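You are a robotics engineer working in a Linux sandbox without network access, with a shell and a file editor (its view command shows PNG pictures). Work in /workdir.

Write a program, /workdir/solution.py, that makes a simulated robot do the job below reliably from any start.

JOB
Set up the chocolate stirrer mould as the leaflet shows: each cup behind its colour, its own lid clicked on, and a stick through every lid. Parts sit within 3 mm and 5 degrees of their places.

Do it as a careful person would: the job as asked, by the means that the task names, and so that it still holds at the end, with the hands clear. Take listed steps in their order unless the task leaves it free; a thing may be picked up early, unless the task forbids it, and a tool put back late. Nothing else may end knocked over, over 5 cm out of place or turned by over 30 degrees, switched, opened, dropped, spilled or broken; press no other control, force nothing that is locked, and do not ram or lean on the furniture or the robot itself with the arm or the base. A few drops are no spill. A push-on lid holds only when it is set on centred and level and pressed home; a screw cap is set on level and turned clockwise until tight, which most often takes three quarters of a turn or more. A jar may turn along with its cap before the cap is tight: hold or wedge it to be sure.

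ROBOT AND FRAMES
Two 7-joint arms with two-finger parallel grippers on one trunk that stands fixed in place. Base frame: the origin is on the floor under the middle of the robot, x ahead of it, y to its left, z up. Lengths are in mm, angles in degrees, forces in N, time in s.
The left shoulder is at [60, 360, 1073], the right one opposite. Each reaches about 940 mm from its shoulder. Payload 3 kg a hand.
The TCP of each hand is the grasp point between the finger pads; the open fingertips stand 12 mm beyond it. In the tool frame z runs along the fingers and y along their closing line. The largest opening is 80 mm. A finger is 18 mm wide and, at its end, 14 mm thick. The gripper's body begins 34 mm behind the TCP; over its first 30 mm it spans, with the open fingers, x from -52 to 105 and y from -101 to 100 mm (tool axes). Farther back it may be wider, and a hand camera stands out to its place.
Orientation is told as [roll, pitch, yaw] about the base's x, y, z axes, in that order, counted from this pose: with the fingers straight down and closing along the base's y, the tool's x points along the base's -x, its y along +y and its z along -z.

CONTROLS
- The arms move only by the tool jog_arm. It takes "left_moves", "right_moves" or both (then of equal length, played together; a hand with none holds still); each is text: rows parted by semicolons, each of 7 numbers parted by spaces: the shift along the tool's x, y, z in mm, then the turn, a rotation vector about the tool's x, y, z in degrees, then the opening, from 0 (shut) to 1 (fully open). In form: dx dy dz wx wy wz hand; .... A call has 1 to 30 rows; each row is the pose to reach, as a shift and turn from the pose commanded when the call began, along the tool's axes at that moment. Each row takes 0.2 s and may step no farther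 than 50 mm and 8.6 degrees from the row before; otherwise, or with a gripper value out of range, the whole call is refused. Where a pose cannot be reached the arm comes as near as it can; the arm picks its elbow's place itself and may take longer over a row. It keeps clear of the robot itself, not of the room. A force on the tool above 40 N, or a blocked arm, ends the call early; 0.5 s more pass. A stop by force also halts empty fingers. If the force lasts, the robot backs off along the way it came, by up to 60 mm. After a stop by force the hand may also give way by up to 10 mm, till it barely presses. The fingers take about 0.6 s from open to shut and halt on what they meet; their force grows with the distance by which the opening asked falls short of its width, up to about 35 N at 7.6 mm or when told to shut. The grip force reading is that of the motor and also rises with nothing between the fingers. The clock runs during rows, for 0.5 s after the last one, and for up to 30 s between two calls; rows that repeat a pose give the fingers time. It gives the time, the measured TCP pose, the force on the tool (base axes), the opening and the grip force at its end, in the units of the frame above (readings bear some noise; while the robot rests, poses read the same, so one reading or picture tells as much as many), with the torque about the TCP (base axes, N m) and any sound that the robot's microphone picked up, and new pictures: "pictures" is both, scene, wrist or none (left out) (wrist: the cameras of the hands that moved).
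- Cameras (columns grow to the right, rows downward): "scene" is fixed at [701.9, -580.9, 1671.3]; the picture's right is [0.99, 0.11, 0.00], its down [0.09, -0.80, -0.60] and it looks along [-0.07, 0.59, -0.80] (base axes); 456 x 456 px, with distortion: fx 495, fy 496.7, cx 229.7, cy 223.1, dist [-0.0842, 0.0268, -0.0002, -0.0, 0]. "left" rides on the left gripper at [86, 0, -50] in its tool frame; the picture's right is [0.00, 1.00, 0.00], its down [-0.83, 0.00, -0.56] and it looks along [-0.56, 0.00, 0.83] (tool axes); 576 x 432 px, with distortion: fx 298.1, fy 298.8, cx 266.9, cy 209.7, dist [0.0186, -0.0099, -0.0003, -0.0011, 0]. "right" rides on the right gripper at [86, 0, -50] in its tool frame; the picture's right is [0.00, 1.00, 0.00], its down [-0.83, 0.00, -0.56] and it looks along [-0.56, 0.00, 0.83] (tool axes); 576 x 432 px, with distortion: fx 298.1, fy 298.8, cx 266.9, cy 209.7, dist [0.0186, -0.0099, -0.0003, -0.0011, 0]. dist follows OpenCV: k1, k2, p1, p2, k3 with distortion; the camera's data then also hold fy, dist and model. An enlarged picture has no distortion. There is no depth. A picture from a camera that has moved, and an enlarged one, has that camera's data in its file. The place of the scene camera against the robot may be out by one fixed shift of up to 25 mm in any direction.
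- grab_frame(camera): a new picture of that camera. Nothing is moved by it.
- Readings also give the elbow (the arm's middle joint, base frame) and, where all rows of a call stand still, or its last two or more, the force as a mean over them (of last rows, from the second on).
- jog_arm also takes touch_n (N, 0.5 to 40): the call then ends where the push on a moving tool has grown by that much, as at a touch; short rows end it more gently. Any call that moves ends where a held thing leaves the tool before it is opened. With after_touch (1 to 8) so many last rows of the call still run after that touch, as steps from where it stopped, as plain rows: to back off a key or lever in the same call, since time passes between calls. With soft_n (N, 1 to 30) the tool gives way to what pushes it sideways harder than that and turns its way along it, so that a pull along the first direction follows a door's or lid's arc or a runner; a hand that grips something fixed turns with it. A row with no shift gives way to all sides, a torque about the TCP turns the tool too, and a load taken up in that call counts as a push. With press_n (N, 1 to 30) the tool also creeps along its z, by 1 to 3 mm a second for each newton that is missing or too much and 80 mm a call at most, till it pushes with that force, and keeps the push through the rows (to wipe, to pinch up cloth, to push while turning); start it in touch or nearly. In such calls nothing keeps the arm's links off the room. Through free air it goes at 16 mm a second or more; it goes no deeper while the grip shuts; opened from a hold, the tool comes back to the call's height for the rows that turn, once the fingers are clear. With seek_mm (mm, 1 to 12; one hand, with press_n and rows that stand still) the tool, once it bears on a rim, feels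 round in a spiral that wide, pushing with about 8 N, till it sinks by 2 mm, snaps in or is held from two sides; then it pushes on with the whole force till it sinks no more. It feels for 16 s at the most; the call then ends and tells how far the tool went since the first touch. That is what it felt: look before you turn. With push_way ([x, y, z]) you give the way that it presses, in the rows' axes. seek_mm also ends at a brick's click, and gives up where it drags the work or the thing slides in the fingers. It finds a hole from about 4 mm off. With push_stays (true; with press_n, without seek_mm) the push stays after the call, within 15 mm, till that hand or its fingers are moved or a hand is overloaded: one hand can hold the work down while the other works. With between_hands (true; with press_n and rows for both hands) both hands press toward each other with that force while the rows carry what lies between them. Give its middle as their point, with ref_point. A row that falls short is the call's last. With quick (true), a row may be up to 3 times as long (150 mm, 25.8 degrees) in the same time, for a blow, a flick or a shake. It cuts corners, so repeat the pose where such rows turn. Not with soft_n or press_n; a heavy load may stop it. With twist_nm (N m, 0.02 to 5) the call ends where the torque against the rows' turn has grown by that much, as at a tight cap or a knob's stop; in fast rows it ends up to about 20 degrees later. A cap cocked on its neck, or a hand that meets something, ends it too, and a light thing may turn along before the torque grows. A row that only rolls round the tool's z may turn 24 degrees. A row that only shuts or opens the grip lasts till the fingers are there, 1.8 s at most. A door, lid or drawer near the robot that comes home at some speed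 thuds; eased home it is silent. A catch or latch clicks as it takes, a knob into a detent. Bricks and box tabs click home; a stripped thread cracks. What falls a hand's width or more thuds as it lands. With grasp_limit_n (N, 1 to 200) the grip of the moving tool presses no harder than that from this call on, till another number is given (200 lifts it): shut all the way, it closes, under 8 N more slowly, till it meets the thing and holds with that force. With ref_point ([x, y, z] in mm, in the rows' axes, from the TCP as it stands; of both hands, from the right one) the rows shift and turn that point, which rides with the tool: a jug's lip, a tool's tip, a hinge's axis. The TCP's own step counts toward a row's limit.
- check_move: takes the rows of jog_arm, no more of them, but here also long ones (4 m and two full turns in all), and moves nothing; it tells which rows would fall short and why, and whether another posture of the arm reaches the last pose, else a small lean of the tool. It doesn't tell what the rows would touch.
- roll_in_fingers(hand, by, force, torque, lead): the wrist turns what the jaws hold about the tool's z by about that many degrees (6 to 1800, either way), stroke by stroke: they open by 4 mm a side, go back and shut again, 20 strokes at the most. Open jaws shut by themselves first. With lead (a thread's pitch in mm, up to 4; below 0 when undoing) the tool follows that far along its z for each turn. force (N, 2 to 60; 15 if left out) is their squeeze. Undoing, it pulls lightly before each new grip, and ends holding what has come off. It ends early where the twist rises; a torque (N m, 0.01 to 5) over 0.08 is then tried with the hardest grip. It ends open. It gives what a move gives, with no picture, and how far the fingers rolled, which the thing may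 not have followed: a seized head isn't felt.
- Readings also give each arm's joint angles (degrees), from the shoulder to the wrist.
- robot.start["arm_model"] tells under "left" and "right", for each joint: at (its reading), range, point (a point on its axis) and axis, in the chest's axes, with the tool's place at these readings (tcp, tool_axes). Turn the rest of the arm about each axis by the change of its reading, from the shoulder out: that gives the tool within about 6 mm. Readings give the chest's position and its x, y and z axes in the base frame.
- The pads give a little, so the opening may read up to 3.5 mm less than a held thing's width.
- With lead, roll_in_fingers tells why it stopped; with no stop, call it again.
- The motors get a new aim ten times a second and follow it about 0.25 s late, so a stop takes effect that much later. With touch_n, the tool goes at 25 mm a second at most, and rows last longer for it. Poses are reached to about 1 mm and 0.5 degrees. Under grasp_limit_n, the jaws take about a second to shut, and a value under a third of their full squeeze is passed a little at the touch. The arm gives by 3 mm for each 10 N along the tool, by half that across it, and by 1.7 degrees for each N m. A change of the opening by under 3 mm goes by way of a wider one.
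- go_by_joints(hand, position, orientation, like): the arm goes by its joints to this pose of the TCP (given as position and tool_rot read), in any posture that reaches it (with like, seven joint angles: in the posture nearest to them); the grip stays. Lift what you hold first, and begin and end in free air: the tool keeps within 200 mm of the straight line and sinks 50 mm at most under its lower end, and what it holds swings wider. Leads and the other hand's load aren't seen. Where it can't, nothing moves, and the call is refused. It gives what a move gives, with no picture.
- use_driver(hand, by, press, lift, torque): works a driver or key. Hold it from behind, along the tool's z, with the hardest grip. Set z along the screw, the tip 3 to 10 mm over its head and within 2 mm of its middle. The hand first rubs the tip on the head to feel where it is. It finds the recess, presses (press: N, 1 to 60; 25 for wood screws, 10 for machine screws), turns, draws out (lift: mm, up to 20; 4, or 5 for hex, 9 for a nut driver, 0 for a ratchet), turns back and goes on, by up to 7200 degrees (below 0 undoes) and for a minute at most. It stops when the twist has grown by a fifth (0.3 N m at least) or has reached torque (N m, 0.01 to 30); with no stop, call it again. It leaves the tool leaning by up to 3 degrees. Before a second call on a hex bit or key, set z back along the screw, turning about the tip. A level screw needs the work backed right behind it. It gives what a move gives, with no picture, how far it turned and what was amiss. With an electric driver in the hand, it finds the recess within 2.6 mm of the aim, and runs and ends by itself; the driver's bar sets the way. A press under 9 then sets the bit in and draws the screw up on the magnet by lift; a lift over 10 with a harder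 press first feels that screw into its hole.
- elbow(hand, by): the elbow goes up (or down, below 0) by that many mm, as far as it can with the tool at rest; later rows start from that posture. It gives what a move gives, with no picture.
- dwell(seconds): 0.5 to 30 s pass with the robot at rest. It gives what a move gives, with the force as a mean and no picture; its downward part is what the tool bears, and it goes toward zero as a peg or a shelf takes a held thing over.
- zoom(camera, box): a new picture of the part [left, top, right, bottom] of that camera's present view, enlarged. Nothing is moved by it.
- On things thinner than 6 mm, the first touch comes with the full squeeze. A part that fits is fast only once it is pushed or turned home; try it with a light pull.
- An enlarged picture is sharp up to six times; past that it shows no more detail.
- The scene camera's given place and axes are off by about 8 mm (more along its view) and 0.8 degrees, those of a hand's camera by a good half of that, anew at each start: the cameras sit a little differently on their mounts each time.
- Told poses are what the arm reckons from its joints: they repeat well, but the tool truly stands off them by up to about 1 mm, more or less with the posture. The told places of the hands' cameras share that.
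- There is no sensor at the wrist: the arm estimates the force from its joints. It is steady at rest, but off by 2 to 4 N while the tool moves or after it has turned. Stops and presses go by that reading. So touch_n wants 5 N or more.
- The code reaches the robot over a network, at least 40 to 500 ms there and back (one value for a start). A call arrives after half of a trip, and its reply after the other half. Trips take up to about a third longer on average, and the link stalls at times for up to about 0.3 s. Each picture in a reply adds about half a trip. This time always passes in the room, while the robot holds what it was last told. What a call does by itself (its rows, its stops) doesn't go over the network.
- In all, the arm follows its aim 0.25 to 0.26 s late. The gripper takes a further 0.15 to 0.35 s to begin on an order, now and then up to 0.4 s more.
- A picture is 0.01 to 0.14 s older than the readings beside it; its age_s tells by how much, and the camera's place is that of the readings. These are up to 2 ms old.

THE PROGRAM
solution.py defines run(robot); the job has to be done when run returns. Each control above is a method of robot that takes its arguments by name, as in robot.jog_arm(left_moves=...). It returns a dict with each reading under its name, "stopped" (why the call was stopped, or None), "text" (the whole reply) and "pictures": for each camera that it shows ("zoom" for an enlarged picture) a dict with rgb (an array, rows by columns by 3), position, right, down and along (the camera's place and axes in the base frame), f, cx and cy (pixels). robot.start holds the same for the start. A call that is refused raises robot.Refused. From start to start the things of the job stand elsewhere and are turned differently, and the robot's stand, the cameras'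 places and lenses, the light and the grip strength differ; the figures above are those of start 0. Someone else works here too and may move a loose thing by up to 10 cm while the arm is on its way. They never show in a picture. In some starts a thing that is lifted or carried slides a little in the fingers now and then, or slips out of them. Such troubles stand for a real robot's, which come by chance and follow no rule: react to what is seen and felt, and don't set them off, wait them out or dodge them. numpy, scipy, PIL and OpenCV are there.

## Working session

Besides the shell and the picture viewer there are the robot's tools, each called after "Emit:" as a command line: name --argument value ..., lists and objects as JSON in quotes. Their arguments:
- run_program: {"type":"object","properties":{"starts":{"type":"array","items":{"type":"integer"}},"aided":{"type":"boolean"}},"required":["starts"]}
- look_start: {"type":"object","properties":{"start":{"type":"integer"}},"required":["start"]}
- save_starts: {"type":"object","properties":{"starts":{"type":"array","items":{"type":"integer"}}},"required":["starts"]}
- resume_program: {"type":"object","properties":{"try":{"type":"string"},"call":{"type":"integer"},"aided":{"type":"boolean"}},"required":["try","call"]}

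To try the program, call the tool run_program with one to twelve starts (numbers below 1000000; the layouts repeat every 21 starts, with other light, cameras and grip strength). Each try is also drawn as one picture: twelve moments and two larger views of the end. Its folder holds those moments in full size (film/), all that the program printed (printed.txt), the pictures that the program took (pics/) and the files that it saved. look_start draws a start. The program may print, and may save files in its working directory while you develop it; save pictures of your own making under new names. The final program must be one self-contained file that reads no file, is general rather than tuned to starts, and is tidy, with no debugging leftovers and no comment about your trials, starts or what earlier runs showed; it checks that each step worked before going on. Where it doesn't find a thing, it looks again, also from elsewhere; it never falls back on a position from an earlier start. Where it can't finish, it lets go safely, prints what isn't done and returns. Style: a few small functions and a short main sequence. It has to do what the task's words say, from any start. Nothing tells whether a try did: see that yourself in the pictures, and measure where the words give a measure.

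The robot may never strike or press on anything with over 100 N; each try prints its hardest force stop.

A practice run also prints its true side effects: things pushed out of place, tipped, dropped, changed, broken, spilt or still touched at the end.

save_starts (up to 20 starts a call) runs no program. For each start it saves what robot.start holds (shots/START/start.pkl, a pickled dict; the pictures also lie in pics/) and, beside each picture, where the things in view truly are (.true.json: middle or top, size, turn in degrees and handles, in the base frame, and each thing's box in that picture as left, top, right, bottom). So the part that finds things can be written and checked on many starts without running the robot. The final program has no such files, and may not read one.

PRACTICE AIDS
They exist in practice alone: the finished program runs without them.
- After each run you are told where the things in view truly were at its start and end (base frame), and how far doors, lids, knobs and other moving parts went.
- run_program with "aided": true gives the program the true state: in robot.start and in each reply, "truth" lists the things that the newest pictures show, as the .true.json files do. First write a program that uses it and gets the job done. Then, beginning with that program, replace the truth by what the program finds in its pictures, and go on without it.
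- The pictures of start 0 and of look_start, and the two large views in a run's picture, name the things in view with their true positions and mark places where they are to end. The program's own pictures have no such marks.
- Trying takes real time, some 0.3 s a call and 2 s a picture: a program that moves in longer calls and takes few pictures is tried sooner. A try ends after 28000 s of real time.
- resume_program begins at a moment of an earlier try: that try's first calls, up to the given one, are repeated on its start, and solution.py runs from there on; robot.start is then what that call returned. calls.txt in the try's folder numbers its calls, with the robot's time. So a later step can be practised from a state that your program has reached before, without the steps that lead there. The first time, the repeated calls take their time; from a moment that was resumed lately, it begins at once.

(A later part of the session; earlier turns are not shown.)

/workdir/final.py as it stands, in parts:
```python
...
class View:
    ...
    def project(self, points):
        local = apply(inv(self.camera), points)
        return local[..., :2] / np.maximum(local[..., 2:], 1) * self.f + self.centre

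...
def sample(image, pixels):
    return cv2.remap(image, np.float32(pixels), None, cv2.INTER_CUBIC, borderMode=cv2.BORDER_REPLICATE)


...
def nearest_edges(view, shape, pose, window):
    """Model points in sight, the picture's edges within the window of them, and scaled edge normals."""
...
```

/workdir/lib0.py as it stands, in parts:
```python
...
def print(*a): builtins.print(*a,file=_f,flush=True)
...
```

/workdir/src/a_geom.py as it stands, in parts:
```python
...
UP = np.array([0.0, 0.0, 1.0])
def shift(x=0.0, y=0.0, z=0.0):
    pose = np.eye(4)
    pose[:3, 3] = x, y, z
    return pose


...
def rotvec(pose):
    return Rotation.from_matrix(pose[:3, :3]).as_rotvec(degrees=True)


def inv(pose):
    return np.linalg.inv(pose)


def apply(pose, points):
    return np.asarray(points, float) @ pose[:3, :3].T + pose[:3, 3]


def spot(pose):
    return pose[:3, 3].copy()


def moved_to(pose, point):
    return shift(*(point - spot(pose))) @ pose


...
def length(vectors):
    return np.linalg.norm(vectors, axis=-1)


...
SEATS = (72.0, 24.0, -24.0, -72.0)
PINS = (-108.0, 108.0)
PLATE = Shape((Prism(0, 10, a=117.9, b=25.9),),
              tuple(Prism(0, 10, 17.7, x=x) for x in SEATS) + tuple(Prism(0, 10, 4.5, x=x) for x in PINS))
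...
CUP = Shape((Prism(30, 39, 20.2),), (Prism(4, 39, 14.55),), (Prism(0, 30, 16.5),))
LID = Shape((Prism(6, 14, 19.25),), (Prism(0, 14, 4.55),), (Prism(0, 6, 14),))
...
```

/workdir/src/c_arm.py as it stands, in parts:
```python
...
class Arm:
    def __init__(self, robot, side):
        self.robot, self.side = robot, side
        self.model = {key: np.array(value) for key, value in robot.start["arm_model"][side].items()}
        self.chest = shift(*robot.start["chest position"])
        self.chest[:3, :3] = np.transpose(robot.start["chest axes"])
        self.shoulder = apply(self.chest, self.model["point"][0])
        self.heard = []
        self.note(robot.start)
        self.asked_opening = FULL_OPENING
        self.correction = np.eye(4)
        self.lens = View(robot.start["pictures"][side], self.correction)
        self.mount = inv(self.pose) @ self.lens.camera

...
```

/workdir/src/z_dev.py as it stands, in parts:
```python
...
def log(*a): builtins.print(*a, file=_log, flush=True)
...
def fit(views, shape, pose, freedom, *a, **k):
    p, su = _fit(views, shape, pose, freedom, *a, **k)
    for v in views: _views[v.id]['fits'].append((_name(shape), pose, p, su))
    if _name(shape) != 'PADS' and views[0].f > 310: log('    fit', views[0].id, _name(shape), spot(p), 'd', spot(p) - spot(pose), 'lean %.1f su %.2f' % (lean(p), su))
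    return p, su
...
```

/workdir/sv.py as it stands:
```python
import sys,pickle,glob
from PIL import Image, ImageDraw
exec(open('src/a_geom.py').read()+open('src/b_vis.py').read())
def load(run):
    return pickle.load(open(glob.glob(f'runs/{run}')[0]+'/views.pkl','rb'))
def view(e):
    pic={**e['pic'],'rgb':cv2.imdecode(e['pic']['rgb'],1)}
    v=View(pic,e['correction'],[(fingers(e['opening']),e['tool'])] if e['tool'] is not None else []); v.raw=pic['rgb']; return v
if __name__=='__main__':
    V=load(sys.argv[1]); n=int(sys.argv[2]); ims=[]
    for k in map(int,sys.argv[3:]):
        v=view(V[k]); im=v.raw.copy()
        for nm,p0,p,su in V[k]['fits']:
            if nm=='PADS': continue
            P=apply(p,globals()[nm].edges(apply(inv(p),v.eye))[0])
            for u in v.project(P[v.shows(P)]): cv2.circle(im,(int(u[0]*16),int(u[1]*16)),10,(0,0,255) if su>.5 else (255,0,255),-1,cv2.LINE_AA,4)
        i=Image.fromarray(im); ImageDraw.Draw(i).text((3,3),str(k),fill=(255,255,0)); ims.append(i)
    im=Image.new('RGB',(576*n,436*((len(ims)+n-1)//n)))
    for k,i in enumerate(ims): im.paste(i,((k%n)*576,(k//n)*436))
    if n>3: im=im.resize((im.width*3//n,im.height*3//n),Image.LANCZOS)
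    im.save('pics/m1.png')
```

Emit:
run_program --starts '[2]' --aided true

```text
start 2: the program ran to its end; ended at 808 s after 530 calls; force stops 0; side effects: none; picture: runs/011_start2/film.png
truly, at the start (base frame, mm): mould stand middle [680.0, -19.0, 878.0], turned -39.0 degrees; four-hole plate middle [617.0, -90.0, 855.0], turned -45.0 degrees; brown mould cup middle [533.0, -106.0, 869.0], turned -37.0 degrees; wooden stirrer stick middle [493.0, 130.0, 901.0], turned -44.0 degrees; cream mould cup middle [441.0, 41.0, 869.0], turned -53.0 degrees; wooden stirrer stick middle [528.0, 97.0, 901.0], turned -44.0 degrees; orange mould cup middle [593.0, -165.0, 869.0], turned 152.0 degrees; wooden stirrer stick middle [463.0, 98.0, 901.0], turned -44.0 degrees; green mould cup middle [437.0, -50.0, 869.0], turned -45.0 degrees; wooden stirrer stick middle [497.0, 65.0, 901.0], turned -44.0 degrees; brown mould lid middle [747.0, -227.0, 857.0], turned -50.0 degrees; cream mould lid middle [830.0, -200.0, 857.0], turned -35.0 degrees; orange mould lid middle [632.0, -233.0, 857.0], turned -47.0 degrees; green mould lid middle [685.0, -292.0, 857.0], turned -137.0 degrees; stick block middle [495.0, 97.0, 864.0], turned -44.0 degrees; leaflet middle [805.0, 85.0, 983.0], turned -44.0 degrees
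truly, at the end (base frame, mm): mould stand middle [680.0, -19.0, 878.0], turned -39.0 degrees; four-hole plate middle [680.0, -18.0, 895.0], turned -39.0 degrees; brown mould cup middle [624.0, 28.0, 889.0], turned -75.0 degrees; wooden stirrer stick middle [736.0, -64.0, 919.0], turned -68.0 degrees; cream mould cup middle [661.0, -2.0, 889.0], turned -110.0 degrees; wooden stirrer stick middle [661.0, -2.0, 919.0], turned -58.0 degrees; orange mould cup middle [698.0, -32.0, 889.0], turned 126.0 degrees; wooden stirrer stick middle [698.0, -32.0, 919.0], turned -71.0 degrees; green mould cup middle [736.0, -64.0, 889.0], turned -73.0 degrees; wooden stirrer stick middle [564.0, -81.0, 855.0], turned 103.0 degrees; brown mould lid middle [624.0, 29.0, 911.0], turned -68.0 degrees; cream mould lid middle [661.0, -2.0, 911.0], turned -50.0 degrees; orange mould lid middle [698.0, -32.0, 910.0], turned -69.0 degrees; green mould lid middle [736.0, -64.0, 910.0], turned -146.0 degrees; stick block middle [495.0, 97.0, 864.0], turned -44.0 degrees; leaflet middle [805.0, 85.0, 983.0], turned -44.0 degrees
```

```bash
cd /workdir && d=$(ls -d runs/* | tail -1); wc -l $d/log.txt; grep -E "^(>|TROUBLE|SEATED|table|cpu|Trace|  File|\w*Error)|heard" $d/log.txt | cut -c1-220
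```

```text
663 runs/011_start2/log.txt
> survey cpu 1
table 848.6560462055785 -0.020665888656708375
> pick plate cpu 24
> insert plate cpu 26
> let_go cpu 27
SEATED plate [-0.4  0.2  1.7] [-0.1 -0.   0.1]
> pick green cup cpu 28
> insert green cup cpu 28
> let_go cpu 30
SEATED green cup [1.2 2.1 3. ] [ 3.8 -2.2 -0. ]
> pick orange cup cpu 30
> insert orange cup cpu 31
> let_go cpu 32
SEATED orange cup [1.1 1.5 3. ] [ 3.  -2.5  0. ]
> pick cream cup cpu 32
> insert cream cup cpu 33
> let_go cpu 35
SEATED cream cup [-0.2 -0.   3.3] [-0.3  0.2 -0. ]
> pick brown cup cpu 35
> insert brown cup cpu 36
> let_go cpu 37
SEATED brown cup [-1.1 -0.6  2.2] [-0.  2. -0.]
> pick green lid cpu 38
> insert green lid cpu 38
   #217 jog t 352.8 [734.1, -62.7, 924.0] [0.2, 21.2, -168.0] F [-0.9, -0.9, 5.8] op 35.3 q [-8, 42, 38, 96, -48, 36, -138] {'touch_n': 10} {'heard': 'snap'}
> let_go cpu 39
SEATED green lid [-0.2 -0.1  0.5] [ 2.4 -1.   0. ]
> pick orange lid cpu 39
> insert orange lid cpu 40
   #252 jog t 403.6 [697.4, -32.6, 924.1] [0.3, 21.0, 175.6] F [-0.8, -0.3, 3.1] op 36.1 q [1, 37, 32, 99, -48, 40, -116] {'touch_n': 10} {'heard': 'snap'}
> let_go cpu 40
SEATED orange lid [0.9 0.5 2.6] [ 2.9 -6.3  0. ]
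> pick cream lid cpu 41
> insert cream lid cpu 41
   #290 jog t 458.4 [660.8, -2.2, 923.9] [0.6, 20.1, 176.3] F [-0.3, -0.7, 8.9] op 38.2 q [3, 34, 33, 102, -48, 40, -112] {'touch_n': 8} {'heard': 'snap'}
> let_go cpu 42
   #291 jog t 461.1 [660.7, -2.3, 924.3] [0.6, 20.1, 176.3] F [0.9, 1.0, -0.2] op 46.2 q [3, 34, 33, 102, -48, 40, -112]  {'heard': 'pop'}
SEATED cream lid [0.4 0.8 4. ] [ 2.4 -5.9  0. ]
> pick brown lid cpu 42
> insert brown lid cpu 43
   #337 jog t 526.0 [623.3, 27.5, 923.6] [0.1, 20.1, 176.3] F [-1.4, -3.0, 17.5] op 36.3 q [8, 32, 31, 106, -47, 39, -108] {'touch_n': 14} {'heard': 'snap'}
> let_go cpu 44
SEATED brown lid [-0.5  0.4  1.8] [ 0.9 -2.4 -0. ]
> pick stick for the green lid cpu 44
> insert stick for the green lid cpu 45
> let_go cpu 45
SEATED stick for the green lid [0.7 0.6 1.7] [-0.3  0.2  0. ]
> pick stick for the orange lid cpu 46
> insert stick for the orange lid cpu 47
> let_go cpu 47
SEATED stick for the orange lid [0.3 0.5 1.7] [-0.4  0.2 -0. ]
> pick stick for the cream lid cpu 47
> insert stick for the cream lid cpu 48
> let_go cpu 49
SEATED stick for the cream lid [0.1 0.4 1.3] [-0.4  0.1  0. ]
> pick stick for the brown lid cpu 49
> insert stick for the brown lid cpu 50
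> let_go cpu 51
SEATED stick for the brown lid [2.  7.7 1.2] [0.7 0.5 0. ]
cpu 50.881652357
```

```bash
cd /workdir && d=$(ls -d runs/* | tail -1); cat > lg.sh <<'E'
# usage: lg.sh dir from-pattern to-pattern
awk -v a="$2" -v b="$3" 'f&&$0~b{exit} $0~a{f=1} f' $1/log.txt | sed -E 's/ q \[[^]]*\]//; s/, / /g; s/ t [0-9.]+//; s/\.0([] )])/\1/g; s/ +/ /g' | cut -c1-${4:-170}
E
sh lg.sh $d "> insert plate" "> pick orange cup"
```

```text
> insert plate cpu 26
 #34 jog [650.5 -55 969.1] [-0.2 10.1 -129.5] F [-1.5 0.9 -1.5] op 16.7 
 TRUTH four-hole plate [(651 -54 961 -39 0)]
 TRUTH four-hole plate [(651 -54 960 -39 0)]
 TRUTH four-hole plate [(652 -55 960 -39 0)]
 fit 13 STAND [679.8 -19.3 848.6] d [ 0.1 -0.2 0. ] lean 0 su 0.67
 fit 13 STAND [679.8 -19.3 848.6] d [ 0.5 -0.2 0. ] lean 0 su 0.65
 TRUTH four-hole plate [(651 -54 960 -39 0)]
 #39 jog [679 -19.2 928.9] [0 10 -129.1] F [0.1 -0.1 -0.2] op 16.7 
 TRUTH four-hole plate [(680 -19 920 -39 0)]
 #42 jog [679.4 -19.4 922.6] [0 10.1 -129.1] F [-1.2 1.1 0.9] op 16.7 
 TRUTH four-hole plate [(680 -19 914 -39 0)]
 #44 jog [679.4 -19.6 903.8] [0 9.9 -129] F [-0.1 -2.7 3.6] op 16.7 {'touch_n': 10} 
 TRUTH four-hole plate [(680 -19 895 -39 0)]
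> let_go cpu 27
 #45 jog [679.2 -19.5 903.8] [0 10 -129] F [0.8 -1.2 -0.1] op 24.7 
 #46 jog [679.2 -19.7 926.8] [0 10 -129] F [1 -0.4 -0.9] op 24.7 
 #47 jog [651 -55.3 941.5] [0 10 -129.1] F [0.7 -0.7 0.1] op 24.7 
SEATED plate [-0.4 0.2 1.7] [-0.1 -0. 0.1]
> pick green cup cpu 28
 #50 jog [402.2 -80 947.6] [-0.2 20.2 -139.8] F [0.7 -0.4 -0.7] op 50.7 
 fit 17 CUP [436.1 -50.7 848.6] d [ 0.3 -0.5 0. ] lean 0 su 0.73
 fit 17 CUP [436.2 -50.8 848.6] d [-0.3 -0.2 0. ] lean 0 su 0.75
 #53 jog [437.2 -50.3 910.2] [0 19.7 -140.2] F [-0.4 0.3 -1.2] op 50.7 
 fit 18 CUP [436.4 -51.1 848.6] d [ 0.2 -0.2 0. ] lean 0 su 0.65
 fit 18 CUP [436.4 -51.1 848.6] d [-0.1 -0.5 0. ] lean 0 su 0.68
 #56 jog [436.6 -49.3 894.9] [-0.2 20.1 -139.8] F [0.4 -0.2 2.1] op 50.7 {'touch_n': 10} 
 #57 jog [436.9 -51.4 894.9] [0.3 20 -140.1] F [1 -0.1 1.1] op 50.7 
 #59 jog [436.6 -51.1 895] [0.2 20 -140] F [1.2 0.5 -0.7] op 39.7 
 TRUTH green cup [(438 -51 870 0 0)]
 #60 jog [436.6 -51.7 904.1] [0.2 20 -140.1] F [0.3 0.3 -0.5] op 39.7 
 TRUTH green cup [(438 -51 879 0 0)]
 fit 19 CUP [437.9 -51.1 859.3] d [1.6 0.2 1.5] lean 0.7 su 0.87
> insert green cup cpu 28
 #63 jog [690.3 -73.1 963.3] [-0.3 20.6 -169.1] F [0.4 -0.7 -0.2] op 39.7 
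 TRUTH green cup [(692 -73 938 0 1)]
 TRUTH green cup [(691 -73 938 0 1)]
 TRUTH green cup [(692 -73 938 0 1)]
 fit 20 PLATE [679.6 -18. 887.6] d [-0.3 1.3 0. ] lean 0 su 0.53
 fit 20 PLATE [679.1 -17.3 887.6] d [-0.1 0.4 0. ] lean 0 su 0.61
 TRUTH green cup [(691 -73 938 0 1)]
 fit 21 CUP [691.6 -72.2 918.1] d [-0.3 0.8 -0.4] lean 0.4 su 0.88
 #68 jog [733.8 -63 952.1] [0 20.7 -169] F [0.2 -0.2 0.6] op 39.7 
 TRUTH green cup [(735 -63 926 0 1)]
 fit 22 CUP [736. -62.5 906.9] d [ 0.7 -0.1 0. ] lean 0.5 su 0.82
 #71 jog [733.9 -62.9 945.2] [0.1 20 -169] F [0.1 -0.8 1.6] op 39.7 
 TRUTH green cup [(735 -63 919 0 0)]
 TRUTH green cup [(735 -64 919 0 0)]
 #73 jog [733.2 -62.7 944.4] [0.1 20.5 -169] F [1.6 -0.5 0.4] op 39.7 
 TRUTH green cup [(735 -63 919 0 1)]
 TRUTH green cup [(734 -63 919 0 0)]
 #75 jog [733.2 -62.8 945.6] [0.1 20.4 -169] F [0.5 0.7 1.2] op 39.7 
 TRUTH green cup [(734 -63 920 0 0)]
 #77 jog [733.8 -62.9 915.3] [-0.2 20.1 -168.6] F [0 -1.4 5.3] op 39.7 {'touch_n': 10} 
 TRUTH four-hole plate [(680 -18 895 -39 0)]
 TRUTH green cup [(735 -63 889 0 0)]
> let_go cpu 30
 #78 jog [733.8 -62.9 915.3] [-0.2 20.1 -168.6] F [0.2 0.1 -0.8] op 47.9 
 #79 jog [733.6 -62.9 938] [-0.2 20.1 -168.6] F [0.8 0.5 -1.5] op 47.9 
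 #80 jog [689.1 -71.5 952.9] [-0.2 20.1 -168.6] F [0.1 0 -1.6] op 47.9 
 fit 23 CUP [734.9 -62.5 870.6] d [-0.4 -0.1 3. ] lean 0.6 su 0.65
 fit 23 CUP [737.5 -61.5 870.7] d [2.9 1.1 3. ] lean 4.4 su 0.85
SEATED green cup [1.2 2.1 3. ] [ 3.8 -2.2 -0. ]
```

```bash
cd /workdir && d=$(ls -d runs/* | tail -1); sh lg.sh $d "> insert cream lid" "> pick brown lid"; sh lg.sh $d "> insert stick for the brown" "^cpu"
```

```text
> insert cream lid cpu 41
 #271 jog [617.4 1.5 948.8] [-0.2 20.3 175.9] F [-0.9 -0.1 0.7] op 38.2 
 TRUTH cream lid [(617 1 936 0 0)]
 fit 62 CUP [660.7 -2.3 867.6] d [-0. -0.2 0. ] lean 0 su 0.72
 fit 62 CUP [659.4 -2.9 867.6] d [-0.3 -0. 0. ] lean 0 su 0.71
 fit 63 LID [617.8 1.9 928.6] d [0.3 0. 0.3] lean 0.3 su 0.88
 #276 jog [659.7 -3.1 935.5] [0 20.3 176.6] F [-0.2 0.7 -0.1] op 38.2 
 TRUTH cream lid [(659 -3 923 0 0)]
 fit 64 LID [660.2 -2.3 915.2] d [ 0.3 0.4 -0.2] lean 0.9 su 0.88
 #279 jog [660.3 -3.5 929.3] [1 20 176.4] F [0.7 0.7 0.8] op 38.2 
 TRUTH cream lid [(660 -4 917 0 1)]
 #281 jog [660.8 -2.3 929.3] [1 20 176.4] F [0.1 -1.7 1.2] op 38.2 
 TRUTH cream lid [(660 -3 916 0 1)]
 TRUTH cream lid [(660 -3 917 0 1)]
 #283 jog [660 -2.9 929.1] [1 20 176.9] F [-0.3 -0.6 0.5] op 38.2 
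 TRUTH cream lid [(660 -3 916 0 1)]
 TRUTH cream lid [(659 -3 916 0 1)]
 #285 jog [659.8 -2.9 928.8] [1 20 176.9] F [-0.8 -1.3 -0.2] op 38.2 
 #287 jog [659.8 -3 929] [0.7 20.6 176.3] F [-0.5 0.5 0.7] op 38.2 
 TRUTH cream lid [(660 -3 916 0 1)]
 #289 jog [660.9 -2.1 924.2] [0.8 20.1 176.3] F [-0.3 -1.2 4.8] op 38.2 {'touch_n': 10} 
 TRUTH cream lid [(661 -2 911 0 1)]
 #290 jog [660.8 -2.2 923.9] [0.6 20.1 176.3] F [-0.3 -0.7 8.9] op 38.2 {'touch_n': 8} {'heard': 'snap'}
 TRUTH cream cup [(660 -3 890 0 0)]
 TRUTH cream lid [(661 -2 911 0 0)]
> let_go cpu 42
 #291 jog [660.7 -2.3 924.3] [0.6 20.1 176.3] F [0.9 1 -0.2] op 46.2 {'heard': 'pop'}
 TRUTH cream cup [(660 -3 889 0 0)]
 TRUTH cream lid [(660 -3 911 0 0)]
 #292 jog [660.6 -2.2 943.3] [1 19.9 176.5] F [1 0.1 -2.3] op 46.2 
 #293 jog [616.2 -0.1 958.8] [1 20 176.4] F [0.8 0.8 -0.9] op 46.2 
 fit 65 LID [661.8 -2. 905.5] d [1.1 0.3 4.9] lean 2.2 su 0.81
 fit 65 LID [661.5 -1.9 904.7] d [ 1.9 -0.4 4. ] lean 6.4 su 0.89
SEATED cream lid [0.4 0.8 4. ] [ 2.4 -5.9 0. ]
> insert stick for the brown lid cpu 50
 #459 jog [588.3 3.1 1025.9] [-0.3 16.8 -144.1] F [-0.5 1.1 -0.1] op 12.9 
 TRUTH stick [(587 2 982 0 3)]
 fit 98 LID [622.1 27.4 900.6] d [-0.4 -0.5 0. ] lean 0 su 0.82
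 fit 98 LID [621.1 26.8 900.6] d [-0.2 0.2 0. ] lean 0 su 0.90
 fit 99 STICK [587. 2.9 934.1] d [ 0.7 1.3 -0.2] lean 0.8 su 0.64
 #464 jog [623 27.9 1015.4] [-0.2 16 -144.1] F [0.2 1.4 -0.2] op 12.9 
 TRUTH stick [(622 26 972 0 4)]
 TRUTH stick [(621 26 972 0 4)]
 fit 100 STICK [620.5 26.1 923.8] d [-0.3 -0.2 0.1] lean 0.5 su 0.94
 #467 jog [622.5 28.1 1008.3] [0 16.7 -143] F [0.2 0.4 0.9] op 12.9 
 TRUTH stick [(622 27 965 0 3)]
 TRUTH stick [(621 27 965 0 3)]
 #469 jog [622.8 28.5 1006.5] [0.1 16.9 -143] F [-0.7 0 0.2] op 12.9 {'touch_n': 10} {'stopped': 'stopped in row 4 (right hand): the force on the tool changed by as much 
 TRUTH stick [(621 27 963 0 4)]
 TRUTH brown lid [(622 27 911 0 0)]
 #470 jog [622.9 28.2 1008.7] [0.2 16.8 -143] F [-0.4 -0.3 -1.3] op 12.9 
 TRUTH stick [(621 26 965 0 4)]
 #471 jog [623.1 28.1 1006.5] [-0.3 16.6 -143.7] F [-0.1 0.4 2.5] op 12.9 {'touch_n': 10} {'stopped': 'stopped in row 4 (right hand): the force on the tool changed by as 
 TRUTH four-hole plate [(679 -19 895 -39 0)]
 TRUTH stick [(621 26 963 0 5)]
 #472 jog [623.1 27.8 1011] [0 16.2 -143.1] F [0.1 -0.6 -0.4] op 12.9 
 TRUTH stick [(621 26 967 0 6)]
 fit 101 STICK [623.3 27.6 918.6] d [ 2.4 1.1 -0.8] lean 2.1 su 0.84
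 #475 jog [623 28.4 1009.2] [0 14.1 -143.1] F [0.3 -0.8 1.2] op 12.9 
 TRUTH stick [(620 25 966 0 8)]
 #477 jog [623.7 29.3 1009.5] [-0.5 13.9 -143.7] F [-0.1 -0.3 0.5] op 12.9 
 TRUTH stick [(620 26 966 0 8)]
 #479 jog [624.3 29.1 1008.3] [0 14.1 -143] F [0.1 -0.7 0.6] op 12.9 
 TRUTH stick [(621 26 965 0 8)]
 #481 jog [623.2 28.2 1008.6] [-0.4 14.2 -143.5] F [-0.2 -0.8 0] op 12.9 
 TRUTH stick [(620 25 965 0 8)]
 TRUTH stick [(619 25 966 0 8)]
 #483 jog [623.1 28.3 1009.1] [-0.4 14.3 -143.5] F [-1.1 -1.1 0.2] op 12.9 
 #485 jog [624.8 28.9 1009] [-0.2 13.9 -142.9] F [-0.2 0.2 -0.5] op 12.9 
 TRUTH stick [(621 26 966 0 8)]
 #487 jog [625.2 29.4 1006.2] [-0.2 13.8 -142.9] F [0.2 -0.7 1.1] op 12.9 {'touch_n': 10} {'stopped': 'stopped in row 4 (right hand): the force on the tool changed by as 
 TRUTH stick [(621 26 963 0 9)]
 #488 jog [624.3 29 1007.6] [-0.2 13.8 -142.9] F [0.5 -0.5 0.5] op 12.9 
 TRUTH brown cup [(623 26 889 0 0)]
 TRUTH stick [(620 25 965 0 9)]
 #489 jog [624.7 29.6 1006] [-0.2 13.8 -142.9] F [-1.5 0.1 2] op 12.9 {'touch_n': 10} {'stopped': 'stopped in row 4 (right hand): the force on the tool changed by as much
 TRUTH stick [(620 25 963 0 10)]
 #490 jog [623.3 28.2 1011.7] [-0.4 14.2 -143.5] F [-0.1 0.4 0.1] op 12.9 
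 TRUTH stick [(618 25 969 0 10)]
 fit 102 STICK [623.5 28. 919. ] d [ 2.7 1.4 -0.3] lean 2.8 su 0.80
 #493 jog [624.1 29.2 1010] [-1.3 11.5 -143.3] F [1 -1.2 1.4] op 12.9 
 TRUTH stick [(617 25 967 0 12)]
 TRUTH stick [(617 25 967 0 13)]
 #495 jog [625.5 28.8 1008.7] [-0.8 11.7 -143.2] F [0.2 -1 0.5] op 12.9 
 TRUTH stick [(619 24 966 0 12)]
 #497 jog [624.1 29.2 1009.9] [-0.9 11.3 -142.9] F [0 -0.2 -0.3] op 12.9 
 TRUTH stick [(618 24 967 0 13)]
 #499 jog [625.8 29.6 1009] [-0.9 11.3 -142.9] F [0.6 0.2 0.4] op 12.9 
 TRUTH stick [(619 25 966 0 13)]
 #501 jog [624.7 28.5 1009] [-1.2 11.7 -143.5] F [0.7 -1.7 0.8] op 12.9 
 TRUTH stick [(618 24 966 0 12)]
 #503 jog [625 30 1008.8] [-0.9 11.3 -142.9] F [-0.4 -0.8 -0.1] op 12.9 
 TRUTH stick [(618 25 966 0 13)]
 #505 jog [625.3 30.4 1005.1] [-0.7 11.5 -142.8] F [0.2 -0.6 0.7] op 12.9 {'touch_n': 10} {'stopped': 'stopped in row 5 (right hand): the force on the tool changed by as 
 TRUTH brown cup [(623 27 889 0 0)]
 TRUTH stick [(618 25 963 0 13)]
 TRUTH brown lid [(623 27 911 0 0)]
 #506 jog [625.1 29 1006.6] [-0.8 11.5 -142.8] F [-1.1 0.5 0.3] op 12.9 
 TRUTH brown cup [(623 26 889 0 0)]
 TRUTH stick [(618 24 964 0 13)]
 #507 jog [625.1 29.5 1004.6] [-0.8 11.5 -142.8] F [0.5 -1.1 0.3] op 12.9 {'touch_n': 10} {'stopped': 'stopped in row 5 (right hand): the force on the tool changed by as 
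 TRUTH brown cup [(623 27 889 0 0)]
 TRUTH stick [(617 24 962 0 15)]
 #508 jog [625 28.9 1011.5] [-0.8 11.5 -143.3] F [0.3 -0.7 -1.1] op 12.9 
 TRUTH stick [(617 23 969 0 15)]
 fit 103 STICK [623.6 28.7 918.4] d [ 2.5 2.1 -0.8] lean 2.9 su 0.69
 #511 jog [625.5 30.1 1010.4] [-0.7 8.7 -143.3] F [-0.2 -1.1 -0.4] op 12.9 
 TRUTH stick [(616 23 969 0 18)]
 #513 jog [625.4 30 1009.3] [-0.7 8.7 -143.3] F [-0.9 -0.6 -0.4] op 12.9 
 TRUTH stick [(616 23 968 0 18)]
 #515 jog [625.9 30.8 1009.1] [0 8.5 -143.7] F [0.8 -1.3 0.3] op 12.9 
 TRUTH stick [(617 23 967 0 18)]
 TRUTH stick [(617 24 968 0 18)]
 #517 jog [626.1 29.9 1010.4] [-0.7 8.7 -143.3] F [0.7 -1.2 1.1] op 12.9 
 TRUTH stick [(617 23 969 0 18)]
 #519 jog [625.5 30.1 1009.4] [-0.7 8.7 -143.3] F [0.4 -0.7 0.4] op 12.9 
 #521 jog [625.6 30.1 1009.5] [-0.7 8.7 -143.3] F [0.4 -0.8 0.3] op 12.9 
 #523 jog [627.1 31.1 981.7] [-0.2 8.9 -143.2] F [-0.5 0.9 -1.6] op 12.9 {'touch_n': 10} {'stopped': 'stopped in row 13 (right hand): the force on the tool changed by as 
 TRUTH four-hole plate [(680 -18 895 -39 0)]
 TRUTH brown cup [(624 28 889 0 0)]
 TRUTH stick [(661 -2 919 0 0) (614 21 942 0 25)]
 TRUTH cream cup [(661 -2 889 0 0)]
 TRUTH brown lid [(624 29 911 0 0)]
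 #524 jog [626.4 30.2 984.2] [-0.2 8.9 -143.2] F [-2.4 0.1 0.1] op 12.9 
 TRUTH stick [(614 20 944 0 25)]
 #525 jog [625.5 30.5 964.9] [-0.3 8.4 -143.2] F [0.6 0.2 0.3] op 12.7 {'touch_n': 10} 
 TRUTH stick [(610 19 927 0 30)]
> let_go cpu 51
 #526 jog [625.6 30.3 964.9] [-0.3 8.5 -143.2] F [0.9 -0.2 0.5] op 20.7 
 TRUTH stick [(564 -80 855 0 87)]
 #527 jog [625.7 30.2 989.5] [-0.3 8.4 -143.2] F [0.9 -0.7 -1.1] op 20.7 
 TRUTH stick [(564 -81 855 0 87)]
 #528 jog [589.8 3.2 1004.6] [-0.3 8.4 -143.2] F [1.9 -0.8 -0.7] op 20.7 
 fit 104 STICK [621.1 26.4 871.4] d [ 0. -0.4 -0.2] lean 0.1 su 0.60
 fit 104 STICK [627.4 31.5 872.8] d [0.1 0.7 1.2] lean 0.9 su 0.71
SEATED stick for the brown lid [2. 7.7 1.2] [0.7 0.5 0. ]
```

```bash
cd /workdir && d=$(ls -d runs/* | tail -1); grep "fit.*STICK" $d/log.txt | sed 's/  */ /g' | head -50 | awk 'NR%1==0' | cut -c1-90 | tail -26; python3 sv.py '011*' 3 96 97 99 100 98 13
```

```text
 fit 83 STICK [463.6 99.2 882.5] d [ 1.7 2.3 -1.5] lean 2.9 su 0.86
 fit 85 STICK [654.4 -51.4 935. ] d [-3.7 -0.9 0.2] lean 3.0 su 1.00
 fit 86 STICK [696.1 -33.8 923.7] d [ 0.4 -0.3 0.4] lean 0.3 su 1.00
 fit 87 STICK [696.9 -32.6 873.4] d [0.6 0.1 1.7] lean 0.4 su 1.00
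 fit 87 STICK [697.4 -32.5 873. ] d [0.1 0. 1.4] lean 0.1 su 1.00
 fit 88 STICK [527.4 96. 854.6] d [ 0.2 -0.3 0. ] lean 0.0 su 0.97
 fit 88 STICK [527.4 96. 854.6] d [-0.1 0.2 0. ] lean 0.0 su 0.97
 fit 89 STICK [527.3 95.9 854.6] d [-0.1 -0.1 0. ] lean 0.0 su 0.78
 fit 89 STICK [527.3 95.9 854.6] d [0.1 0.2 0. ] lean 0.0 su 0.78
 fit 90 STICK [528.9 98.2 883.1] d [ 1.9 1.9 -1.3] lean 2.9 su 0.94
 fit 92 STICK [618.9 -28.1 935.5] d [-3.3 -2.3 0.3] lean 3.5 su 1.00
 fit 93 STICK [659. -2.5 923.9] d [-0. 0.2 0. ] lean 0.1 su 0.99
 fit 94 STICK [659.2 -2.9 873. ] d [0.3 0.3 1.3] lean 0.4 su 1.00
 fit 94 STICK [659.5 -2.6 872.8] d [-0.1 0. 1.1] lean 0.1 su 1.00
 fit 95 STICK [496.8 64.6 854.6] d [ 0.2 -0.3 0. ] lean 0.0 su 0.91
 fit 95 STICK [496.8 64.6 854.6] d [ 0.3 -0. 0. ] lean 0.0 su 0.90
 fit 96 STICK [496.7 64.6 854.6] d [-0.1 0. 0. ] lean 0.0 su 0.75
 fit 96 STICK [496.7 64.6 854.6] d [0.2 0.3 0. ] lean 0.0 su 0.75
 fit 97 STICK [498.7 66.1 883.6] d [ 2.4 1.5 -1.7] lean 3.2 su 0.88
 fit 99 STICK [587. 2.9 934.1] d [ 0.7 1.3 -0.2] lean 0.8 su 0.64
 fit 100 STICK [620.5 26.1 923.8] d [-0.3 -0.2 0.1] lean 0.5 su 0.94
 fit 101 STICK [623.3 27.6 918.6] d [ 2.4 1.1 -0.8] lean 2.1 su 0.84
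 fit 102 STICK [623.5 28. 919. ] d [ 2.7 1.4 -0.3] lean 2.8 su 0.80
 fit 103 STICK [623.6 28.7 918.4] d [ 2.5 2.1 -0.8] lean 2.9 su 0.69
 fit 104 STICK [621.1 26.4 871.4] d [ 0. -0.4 -0.2] lean 0.1 su 0.60
 fit 104 STICK [627.4 31.5 872.8] d [0.1 0.7 1.2] lean 0.9 su 0.71
```

View /workdir/pics/m1.png

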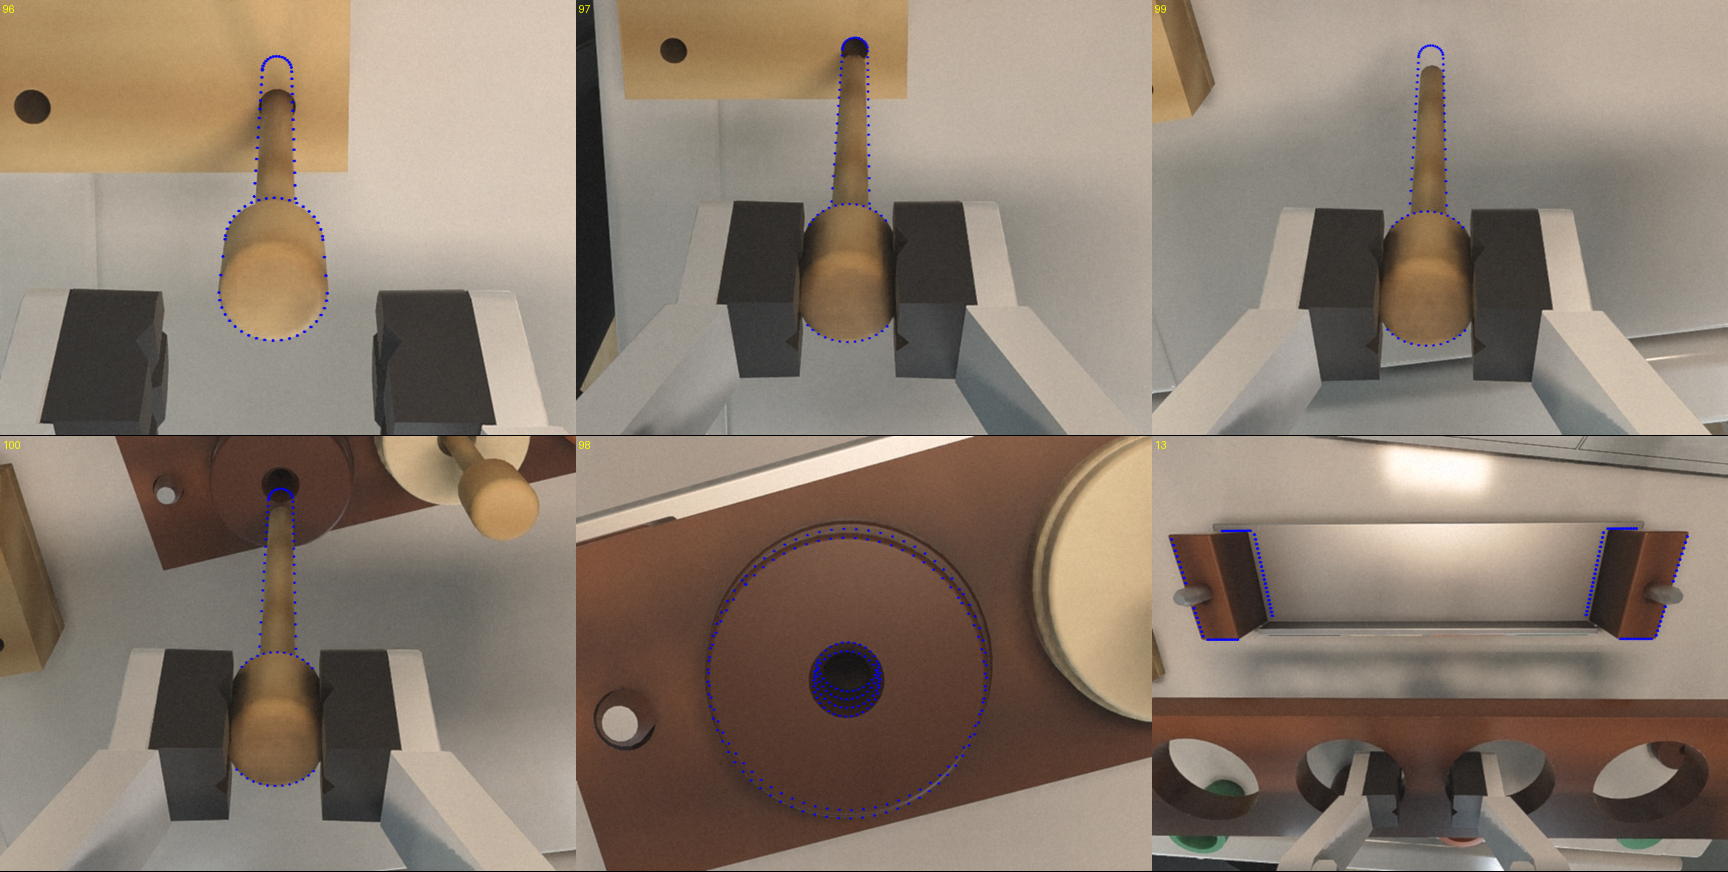

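```bash
cd /workdir && cat > t5.py <<'E'
from t2 import *
V=load(sys.argv[1])
class Ring:
    def __init__(s,r,mode): s.r=r; s.mode=mode
    def edges(s,eye):
        a=np.linspace(0,2*np.pi,90,endpoint=False); n=np.c_[np.cos(a),np.sin(a),0*a]; f=((eye-n*s.r)*n).sum(1)
        k={'all':f==f,'far':f<-3,'near':f>3}[s.mode]; return (n*s.r)[k],np.cross(UP,n)[k]
def ring(vs,c,r,mode):
    x=np.r_[c,r]
    for w in (1.0,.7,.5,.4):
        pr=[nearest_edges(v,Ring(x[3],mode),shift(*x[:3]),w) for v in vs]; r0=x[3]
        f=lambda y:np.concatenate([((v.project(p/r0*y[3]+y[:3])-px)*n).sum(1) for v,(p,px,n) in zip(vs,pr)])
        s=least_squares(f,x,loss='cauchy',f_scale=.1); x=s.x
    return x,np.median(abs(s.fun))
F=[(k,e['fits'][-1]) for k,e in enumerate(V) if e['fits'] and e['pic']['f']>310]
for (k,f),(k2,f2) in zip(F,F[1:]):
    if f[0]==f2[0] and k2==k+1 and len(V[k]['fits'])==2==len(V[k2]['fits']) and length(spot(f[2])-spot(f2[2]))<3 and f[0] in('CUP','LID'):
        vs=[view(V[k]),view(V[k2])]; sh=globals()[f[0]]
        p,su=fit(vs,sh,f[2],(3,3,3,0,0,0)); top=sh.solids[0].z1
        single=[fit([v],sh,p,(3,3,3,0,0,0))[0][2,3] for v in vs]
        a,ea=ring(vs,spot(p)+top*UP,sh.bores[0].r,'all'); b,eb=ring(vs,spot(p)+top*UP,sh.solids[0].r,'all')
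        print(k,f[0],spot(p),round(su,2),np.array(single),'bore',a-np.r_[spot(p)[:2],850,0],round(ea,2),'outer',b-np.r_[spot(p)[:2],850,0],round(eb,2))
vs=[view(V[k]) for k,f in F if f[0]=='PLATE' and f[2][2,3]<853]; p=[f[2] for k,f in F if f[0]=='PLATE'][0]
print(len(vs),[fit([v],PLATE,p,(3,3,3,0,0,1))[0][2,3].round(2) for v in vs])
for x in SEATS: a,e=ring(vs,apply(p,(x,0,10)),17.7,'all'); print(apply(inv(p),a[:3])[:2],a[2:]-(850,0),e)
for x in PINS: a,e=ring(vs,apply(p,(x,0,10)),4.5,'all'); print(apply(inv(p),a[:3])[:2],a[2:]-(850,0),e)
print(spot(V[8]['correction']),rotvec(V[8]['correction']))
E
python3 t5.py '011*'
```

```text
17 CUP [436.83 -50.33 849.65] 0.75 [850.2  850.22] bore [-0.19 -0.1  38.38 15.09] 0.05 outer [-0.17 -0.09 38.09 20.37] 0.05
24 CUP [ 593.12 -164.51  849.59] 0.77 [850.05 850.12] bore [-0.16 -0.01 38.7  15.07] 0.05 outer [-0.17 -0.07 37.9  20.44] 0.06
31 CUP [440.76  40.86 849.73] 0.81 [850.38 850.18] bore [-0.26 -0.19 38.28 15.14] 0.02 outer [-0.23 -0.18 37.95 20.44] 0.03
38 CUP [ 533.21 -106.21  849.52] 0.87 [850.14 850.11] bore [-0.19 -0.16 38.46 15.09] 0.03 outer [-0.18 -0.15 38.   20.39] 0.03
45 LID [ 685.85 -291.12  849.66] 0.92 [849.8  849.79] bore [-0.08  0.02 14.03  5.12] 0.01 outer [-0.01  0.01 13.46 19.34] 0.03
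52 LID [ 632.57 -232.51  849.54] 0.93 [849.89 849.83] bore [-0.11 -0.   13.81  5.14] 0.02 outer [-0.08 -0.01 13.14 19.4 ] 0.04
59 LID [ 830.26 -198.74  849.8 ] 0.86 [850.26 850.13] bore [-0.12 -0.04 14.02  5.13] 0.06 outer [-0.09 -0.04 13.44 19.38] 0.06
66 LID [ 747.35 -226.32  849.48] 0.9 [850.05 849.79] bore [-0.41 -0.15 13.35  5.16] 0.06 outer [-0.35 -0.17 12.8  19.45] 0.05
1 [np.float64(848.63)]
[537.58 370.66] [-1593.98   150.08] 0.2261334581379525
[ 2909.43 10210.75] [-44128.54   3658.74] 0.1297834886034968
[-47591.7   68965.59] [-298066.75   24609.7 ] 51.352633525000535
[-2675.98  1567.7 ] [-6769.64   577.24] 1.4037568714060056
[-22985.87   9580.63] [-41366.      876.84] 7.8715026419617065
[4596.91 2262.32] [-9761.2    214.73] 3.363087376997984
[ 0.16 -0.61 -6.68] [-0.14 -0.33 -0.21]
```

```bash
cd /workdir && cat > t6.py <<'E'
import sys; sys.argv=['',"011*"]
exec(open('t5.py').read().split("F=[")[0])
def prof(v,p,z,rs):
    a=np.linspace(0,2*np.pi,120,endpoint=False); n=np.c_[np.cos(a),np.sin(a),0*a]
    P=apply(p,n[None]*rs[:,None,None]+z*UP); return sample(np.float32(v.raw),v.project(P))
ims=[]
for run,ks in (('011*',(24,25,52,53,82)),('007*',(13,17,25)),('006*',(11,))):
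    V=load(run)
    for k in ks:
        f=V[k]['fits'][-1]; v=view(V[k])
        if f[0] not in('CUP','LID'): continue
        p=moved_to(f[2],np.r_[f[2][:2,3],849.8])
        im=prof(v,p,39 if f[0]=='CUP' else 14,np.arange(0,24,.05)).clip(0,255).astype(np.uint8); im=cv2.resize(im,(180,480))
        for r in range(0,24): im[r*20,:10 if r%5==0 else 4]=(0,0,255)
        ims.append(im)
Image.fromarray(np.hstack(ims)).save('pics/m1.png')
E
python3 t6.py
```

```text
(no output)
```

View /workdir/pics/m1.png

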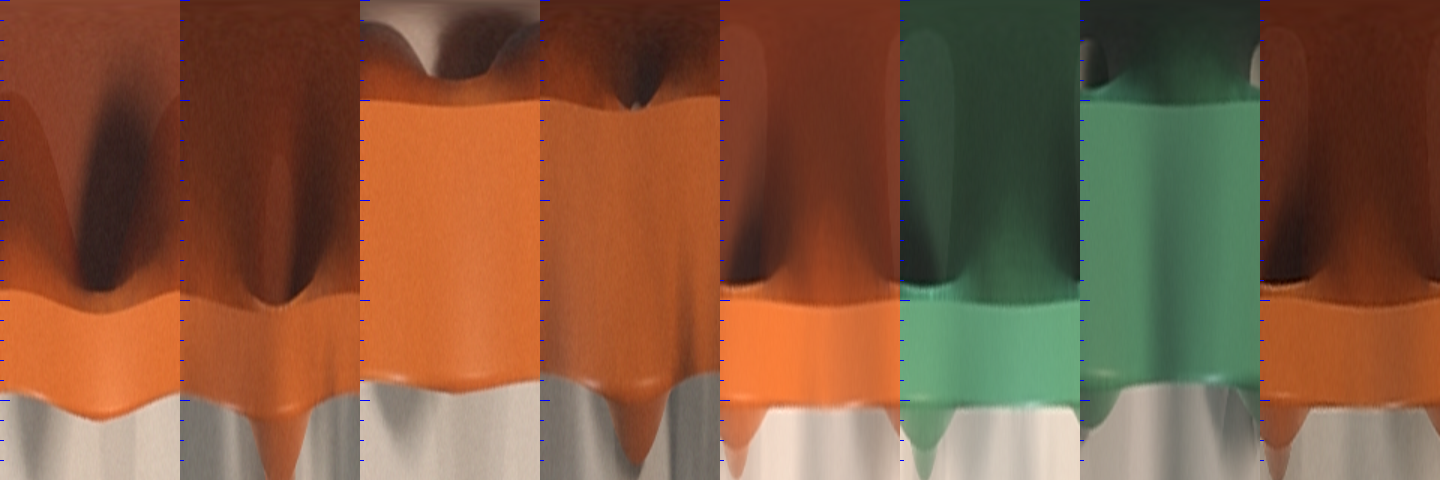

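```bash
cd /workdir && cat > t7.py <<'E'
import sys; sys.argv=['',"011*"]
exec(open('t5.py').read().split("F=[")[0])
print([(k,e['fits'][-1][0],round(e['pic']['f'])) for k,e in enumerate(V[:18]) if e['fits']])
vs=[view(V[k]) for k in (5,6,9,10,11) ]; p=V[10]['fits'][-1][2]
p,su=fit(vs,PLATE,p,(3,3,3,0,0,1)); print(spot(p),su,[ (spot(fit([v],PLATE,p,(3,3,3,0,0,1))[0])-spot(p)).round(2) for v in vs])
for x in SEATS: a,e=ring(vs,apply(p,(x,0,10)),17.7,'all'); print(apply(inv(p),a[:3])[:2],a[2:]-(850,0),e)
for x in PINS: a,e=ring(vs,apply(p,(x,0,10)),4.5,'all'); print(apply(inv(p),a[:3])[:2],a[2:]-(850,0),e)
for k,sh,z,r in ((17,CUP,30,20.4),(24,CUP,30,20.4),(31,CUP,30,20.4),(45,LID,6,19.4),(52,LID,6,19.4),(66,LID,6,19.4)):
    vs=[view(V[k]),view(V[k+1])]; p=V[k]['fits'][-1][2]; a,_=ring(vs,spot(p)+(sh.solids[0].z1+1)*UP,sh.bores[0].r+.55,'all')
    p=shift(*a[:3])@shift(z=-sh.solids[0].z1); q,su=fit(vs[1:],Ring(r,'near'),p@shift(z=z),(0,0,2,0,0,0)); print(k,(inv(p)@q)[2,3],su)
ims=[]
for k in (13,):
  for x in PINS:
    v=view(V[k]); st=V[13]['fits'][-1][2]; st=moved_to(st,np.r_[st[:2,3],849.7])
    g=np.stack(np.broadcast_arrays(np.arange(-20,20,.1)[None]+x,np.arange(32,-32,-.1)[:,None],40.),-1); im=sample(np.float32(v.raw),v.project(apply(st,g))).clip(0,255).astype(np.uint8)
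    for a in (-10,0,10):
        for b in (-26,-13,0,13,26): cv2.circle(im,(200+10*a,320-10*b),2,(0,0,255),-1)
    ims.append(im)
Image.fromarray(np.hstack(ims)).save('pics/m1.png')
E
python3 t7.py
```

```text
[(2, 'PADS', 299), (3, 'PADS', 1098), (4, 'PADS', 1086), (5, 'STICK', 299), (6, 'CUP', 299), (7, 'STAND', 440), (9, 'PLATE', 488), (10, 'PLATE', 299), (11, 'PLATE', 299), (12, 'PLATE', 299), (13, 'STAND', 311), (14, 'PLATE', 299), (15, 'PLATE', 299), (16, 'PLATE', 299), (17, 'CUP', 1017)]
[616.7  -89.99 849.19] 0.8134211351520853 [array([-0.38,  0.44, -0.57]), array([-0.38, -0.1 , -0.44]), array([ 0.4 , -0.38, -0.56]), array([0.05, 0.08, 0.11]), array([0.31, 0.02, 0.31])]
[71.96  0.08] [ 9.26 17.67] 0.25409013476602643
[24.04 -0.02] [ 8.84 17.69] 0.24180981743146232
[-24.08  -0.05] [ 8.76 17.71] 0.18625867035406932
[-72.16   0.01] [ 8.95 17.71] 0.19989215710486063
[-108.24   -0.06] [9.3  4.18] 0.2642469939589374
[108.25  -0.  ] [9.35 4.49] 0.17190229821519964
17 29.353737257614284 1.0
24 29.49312338911568 1.0
31 29.348672362098 1.0
45 5.801086720583953 1.0
52 5.700602804158848 1.0
66 5.351988434891496 1.0
```

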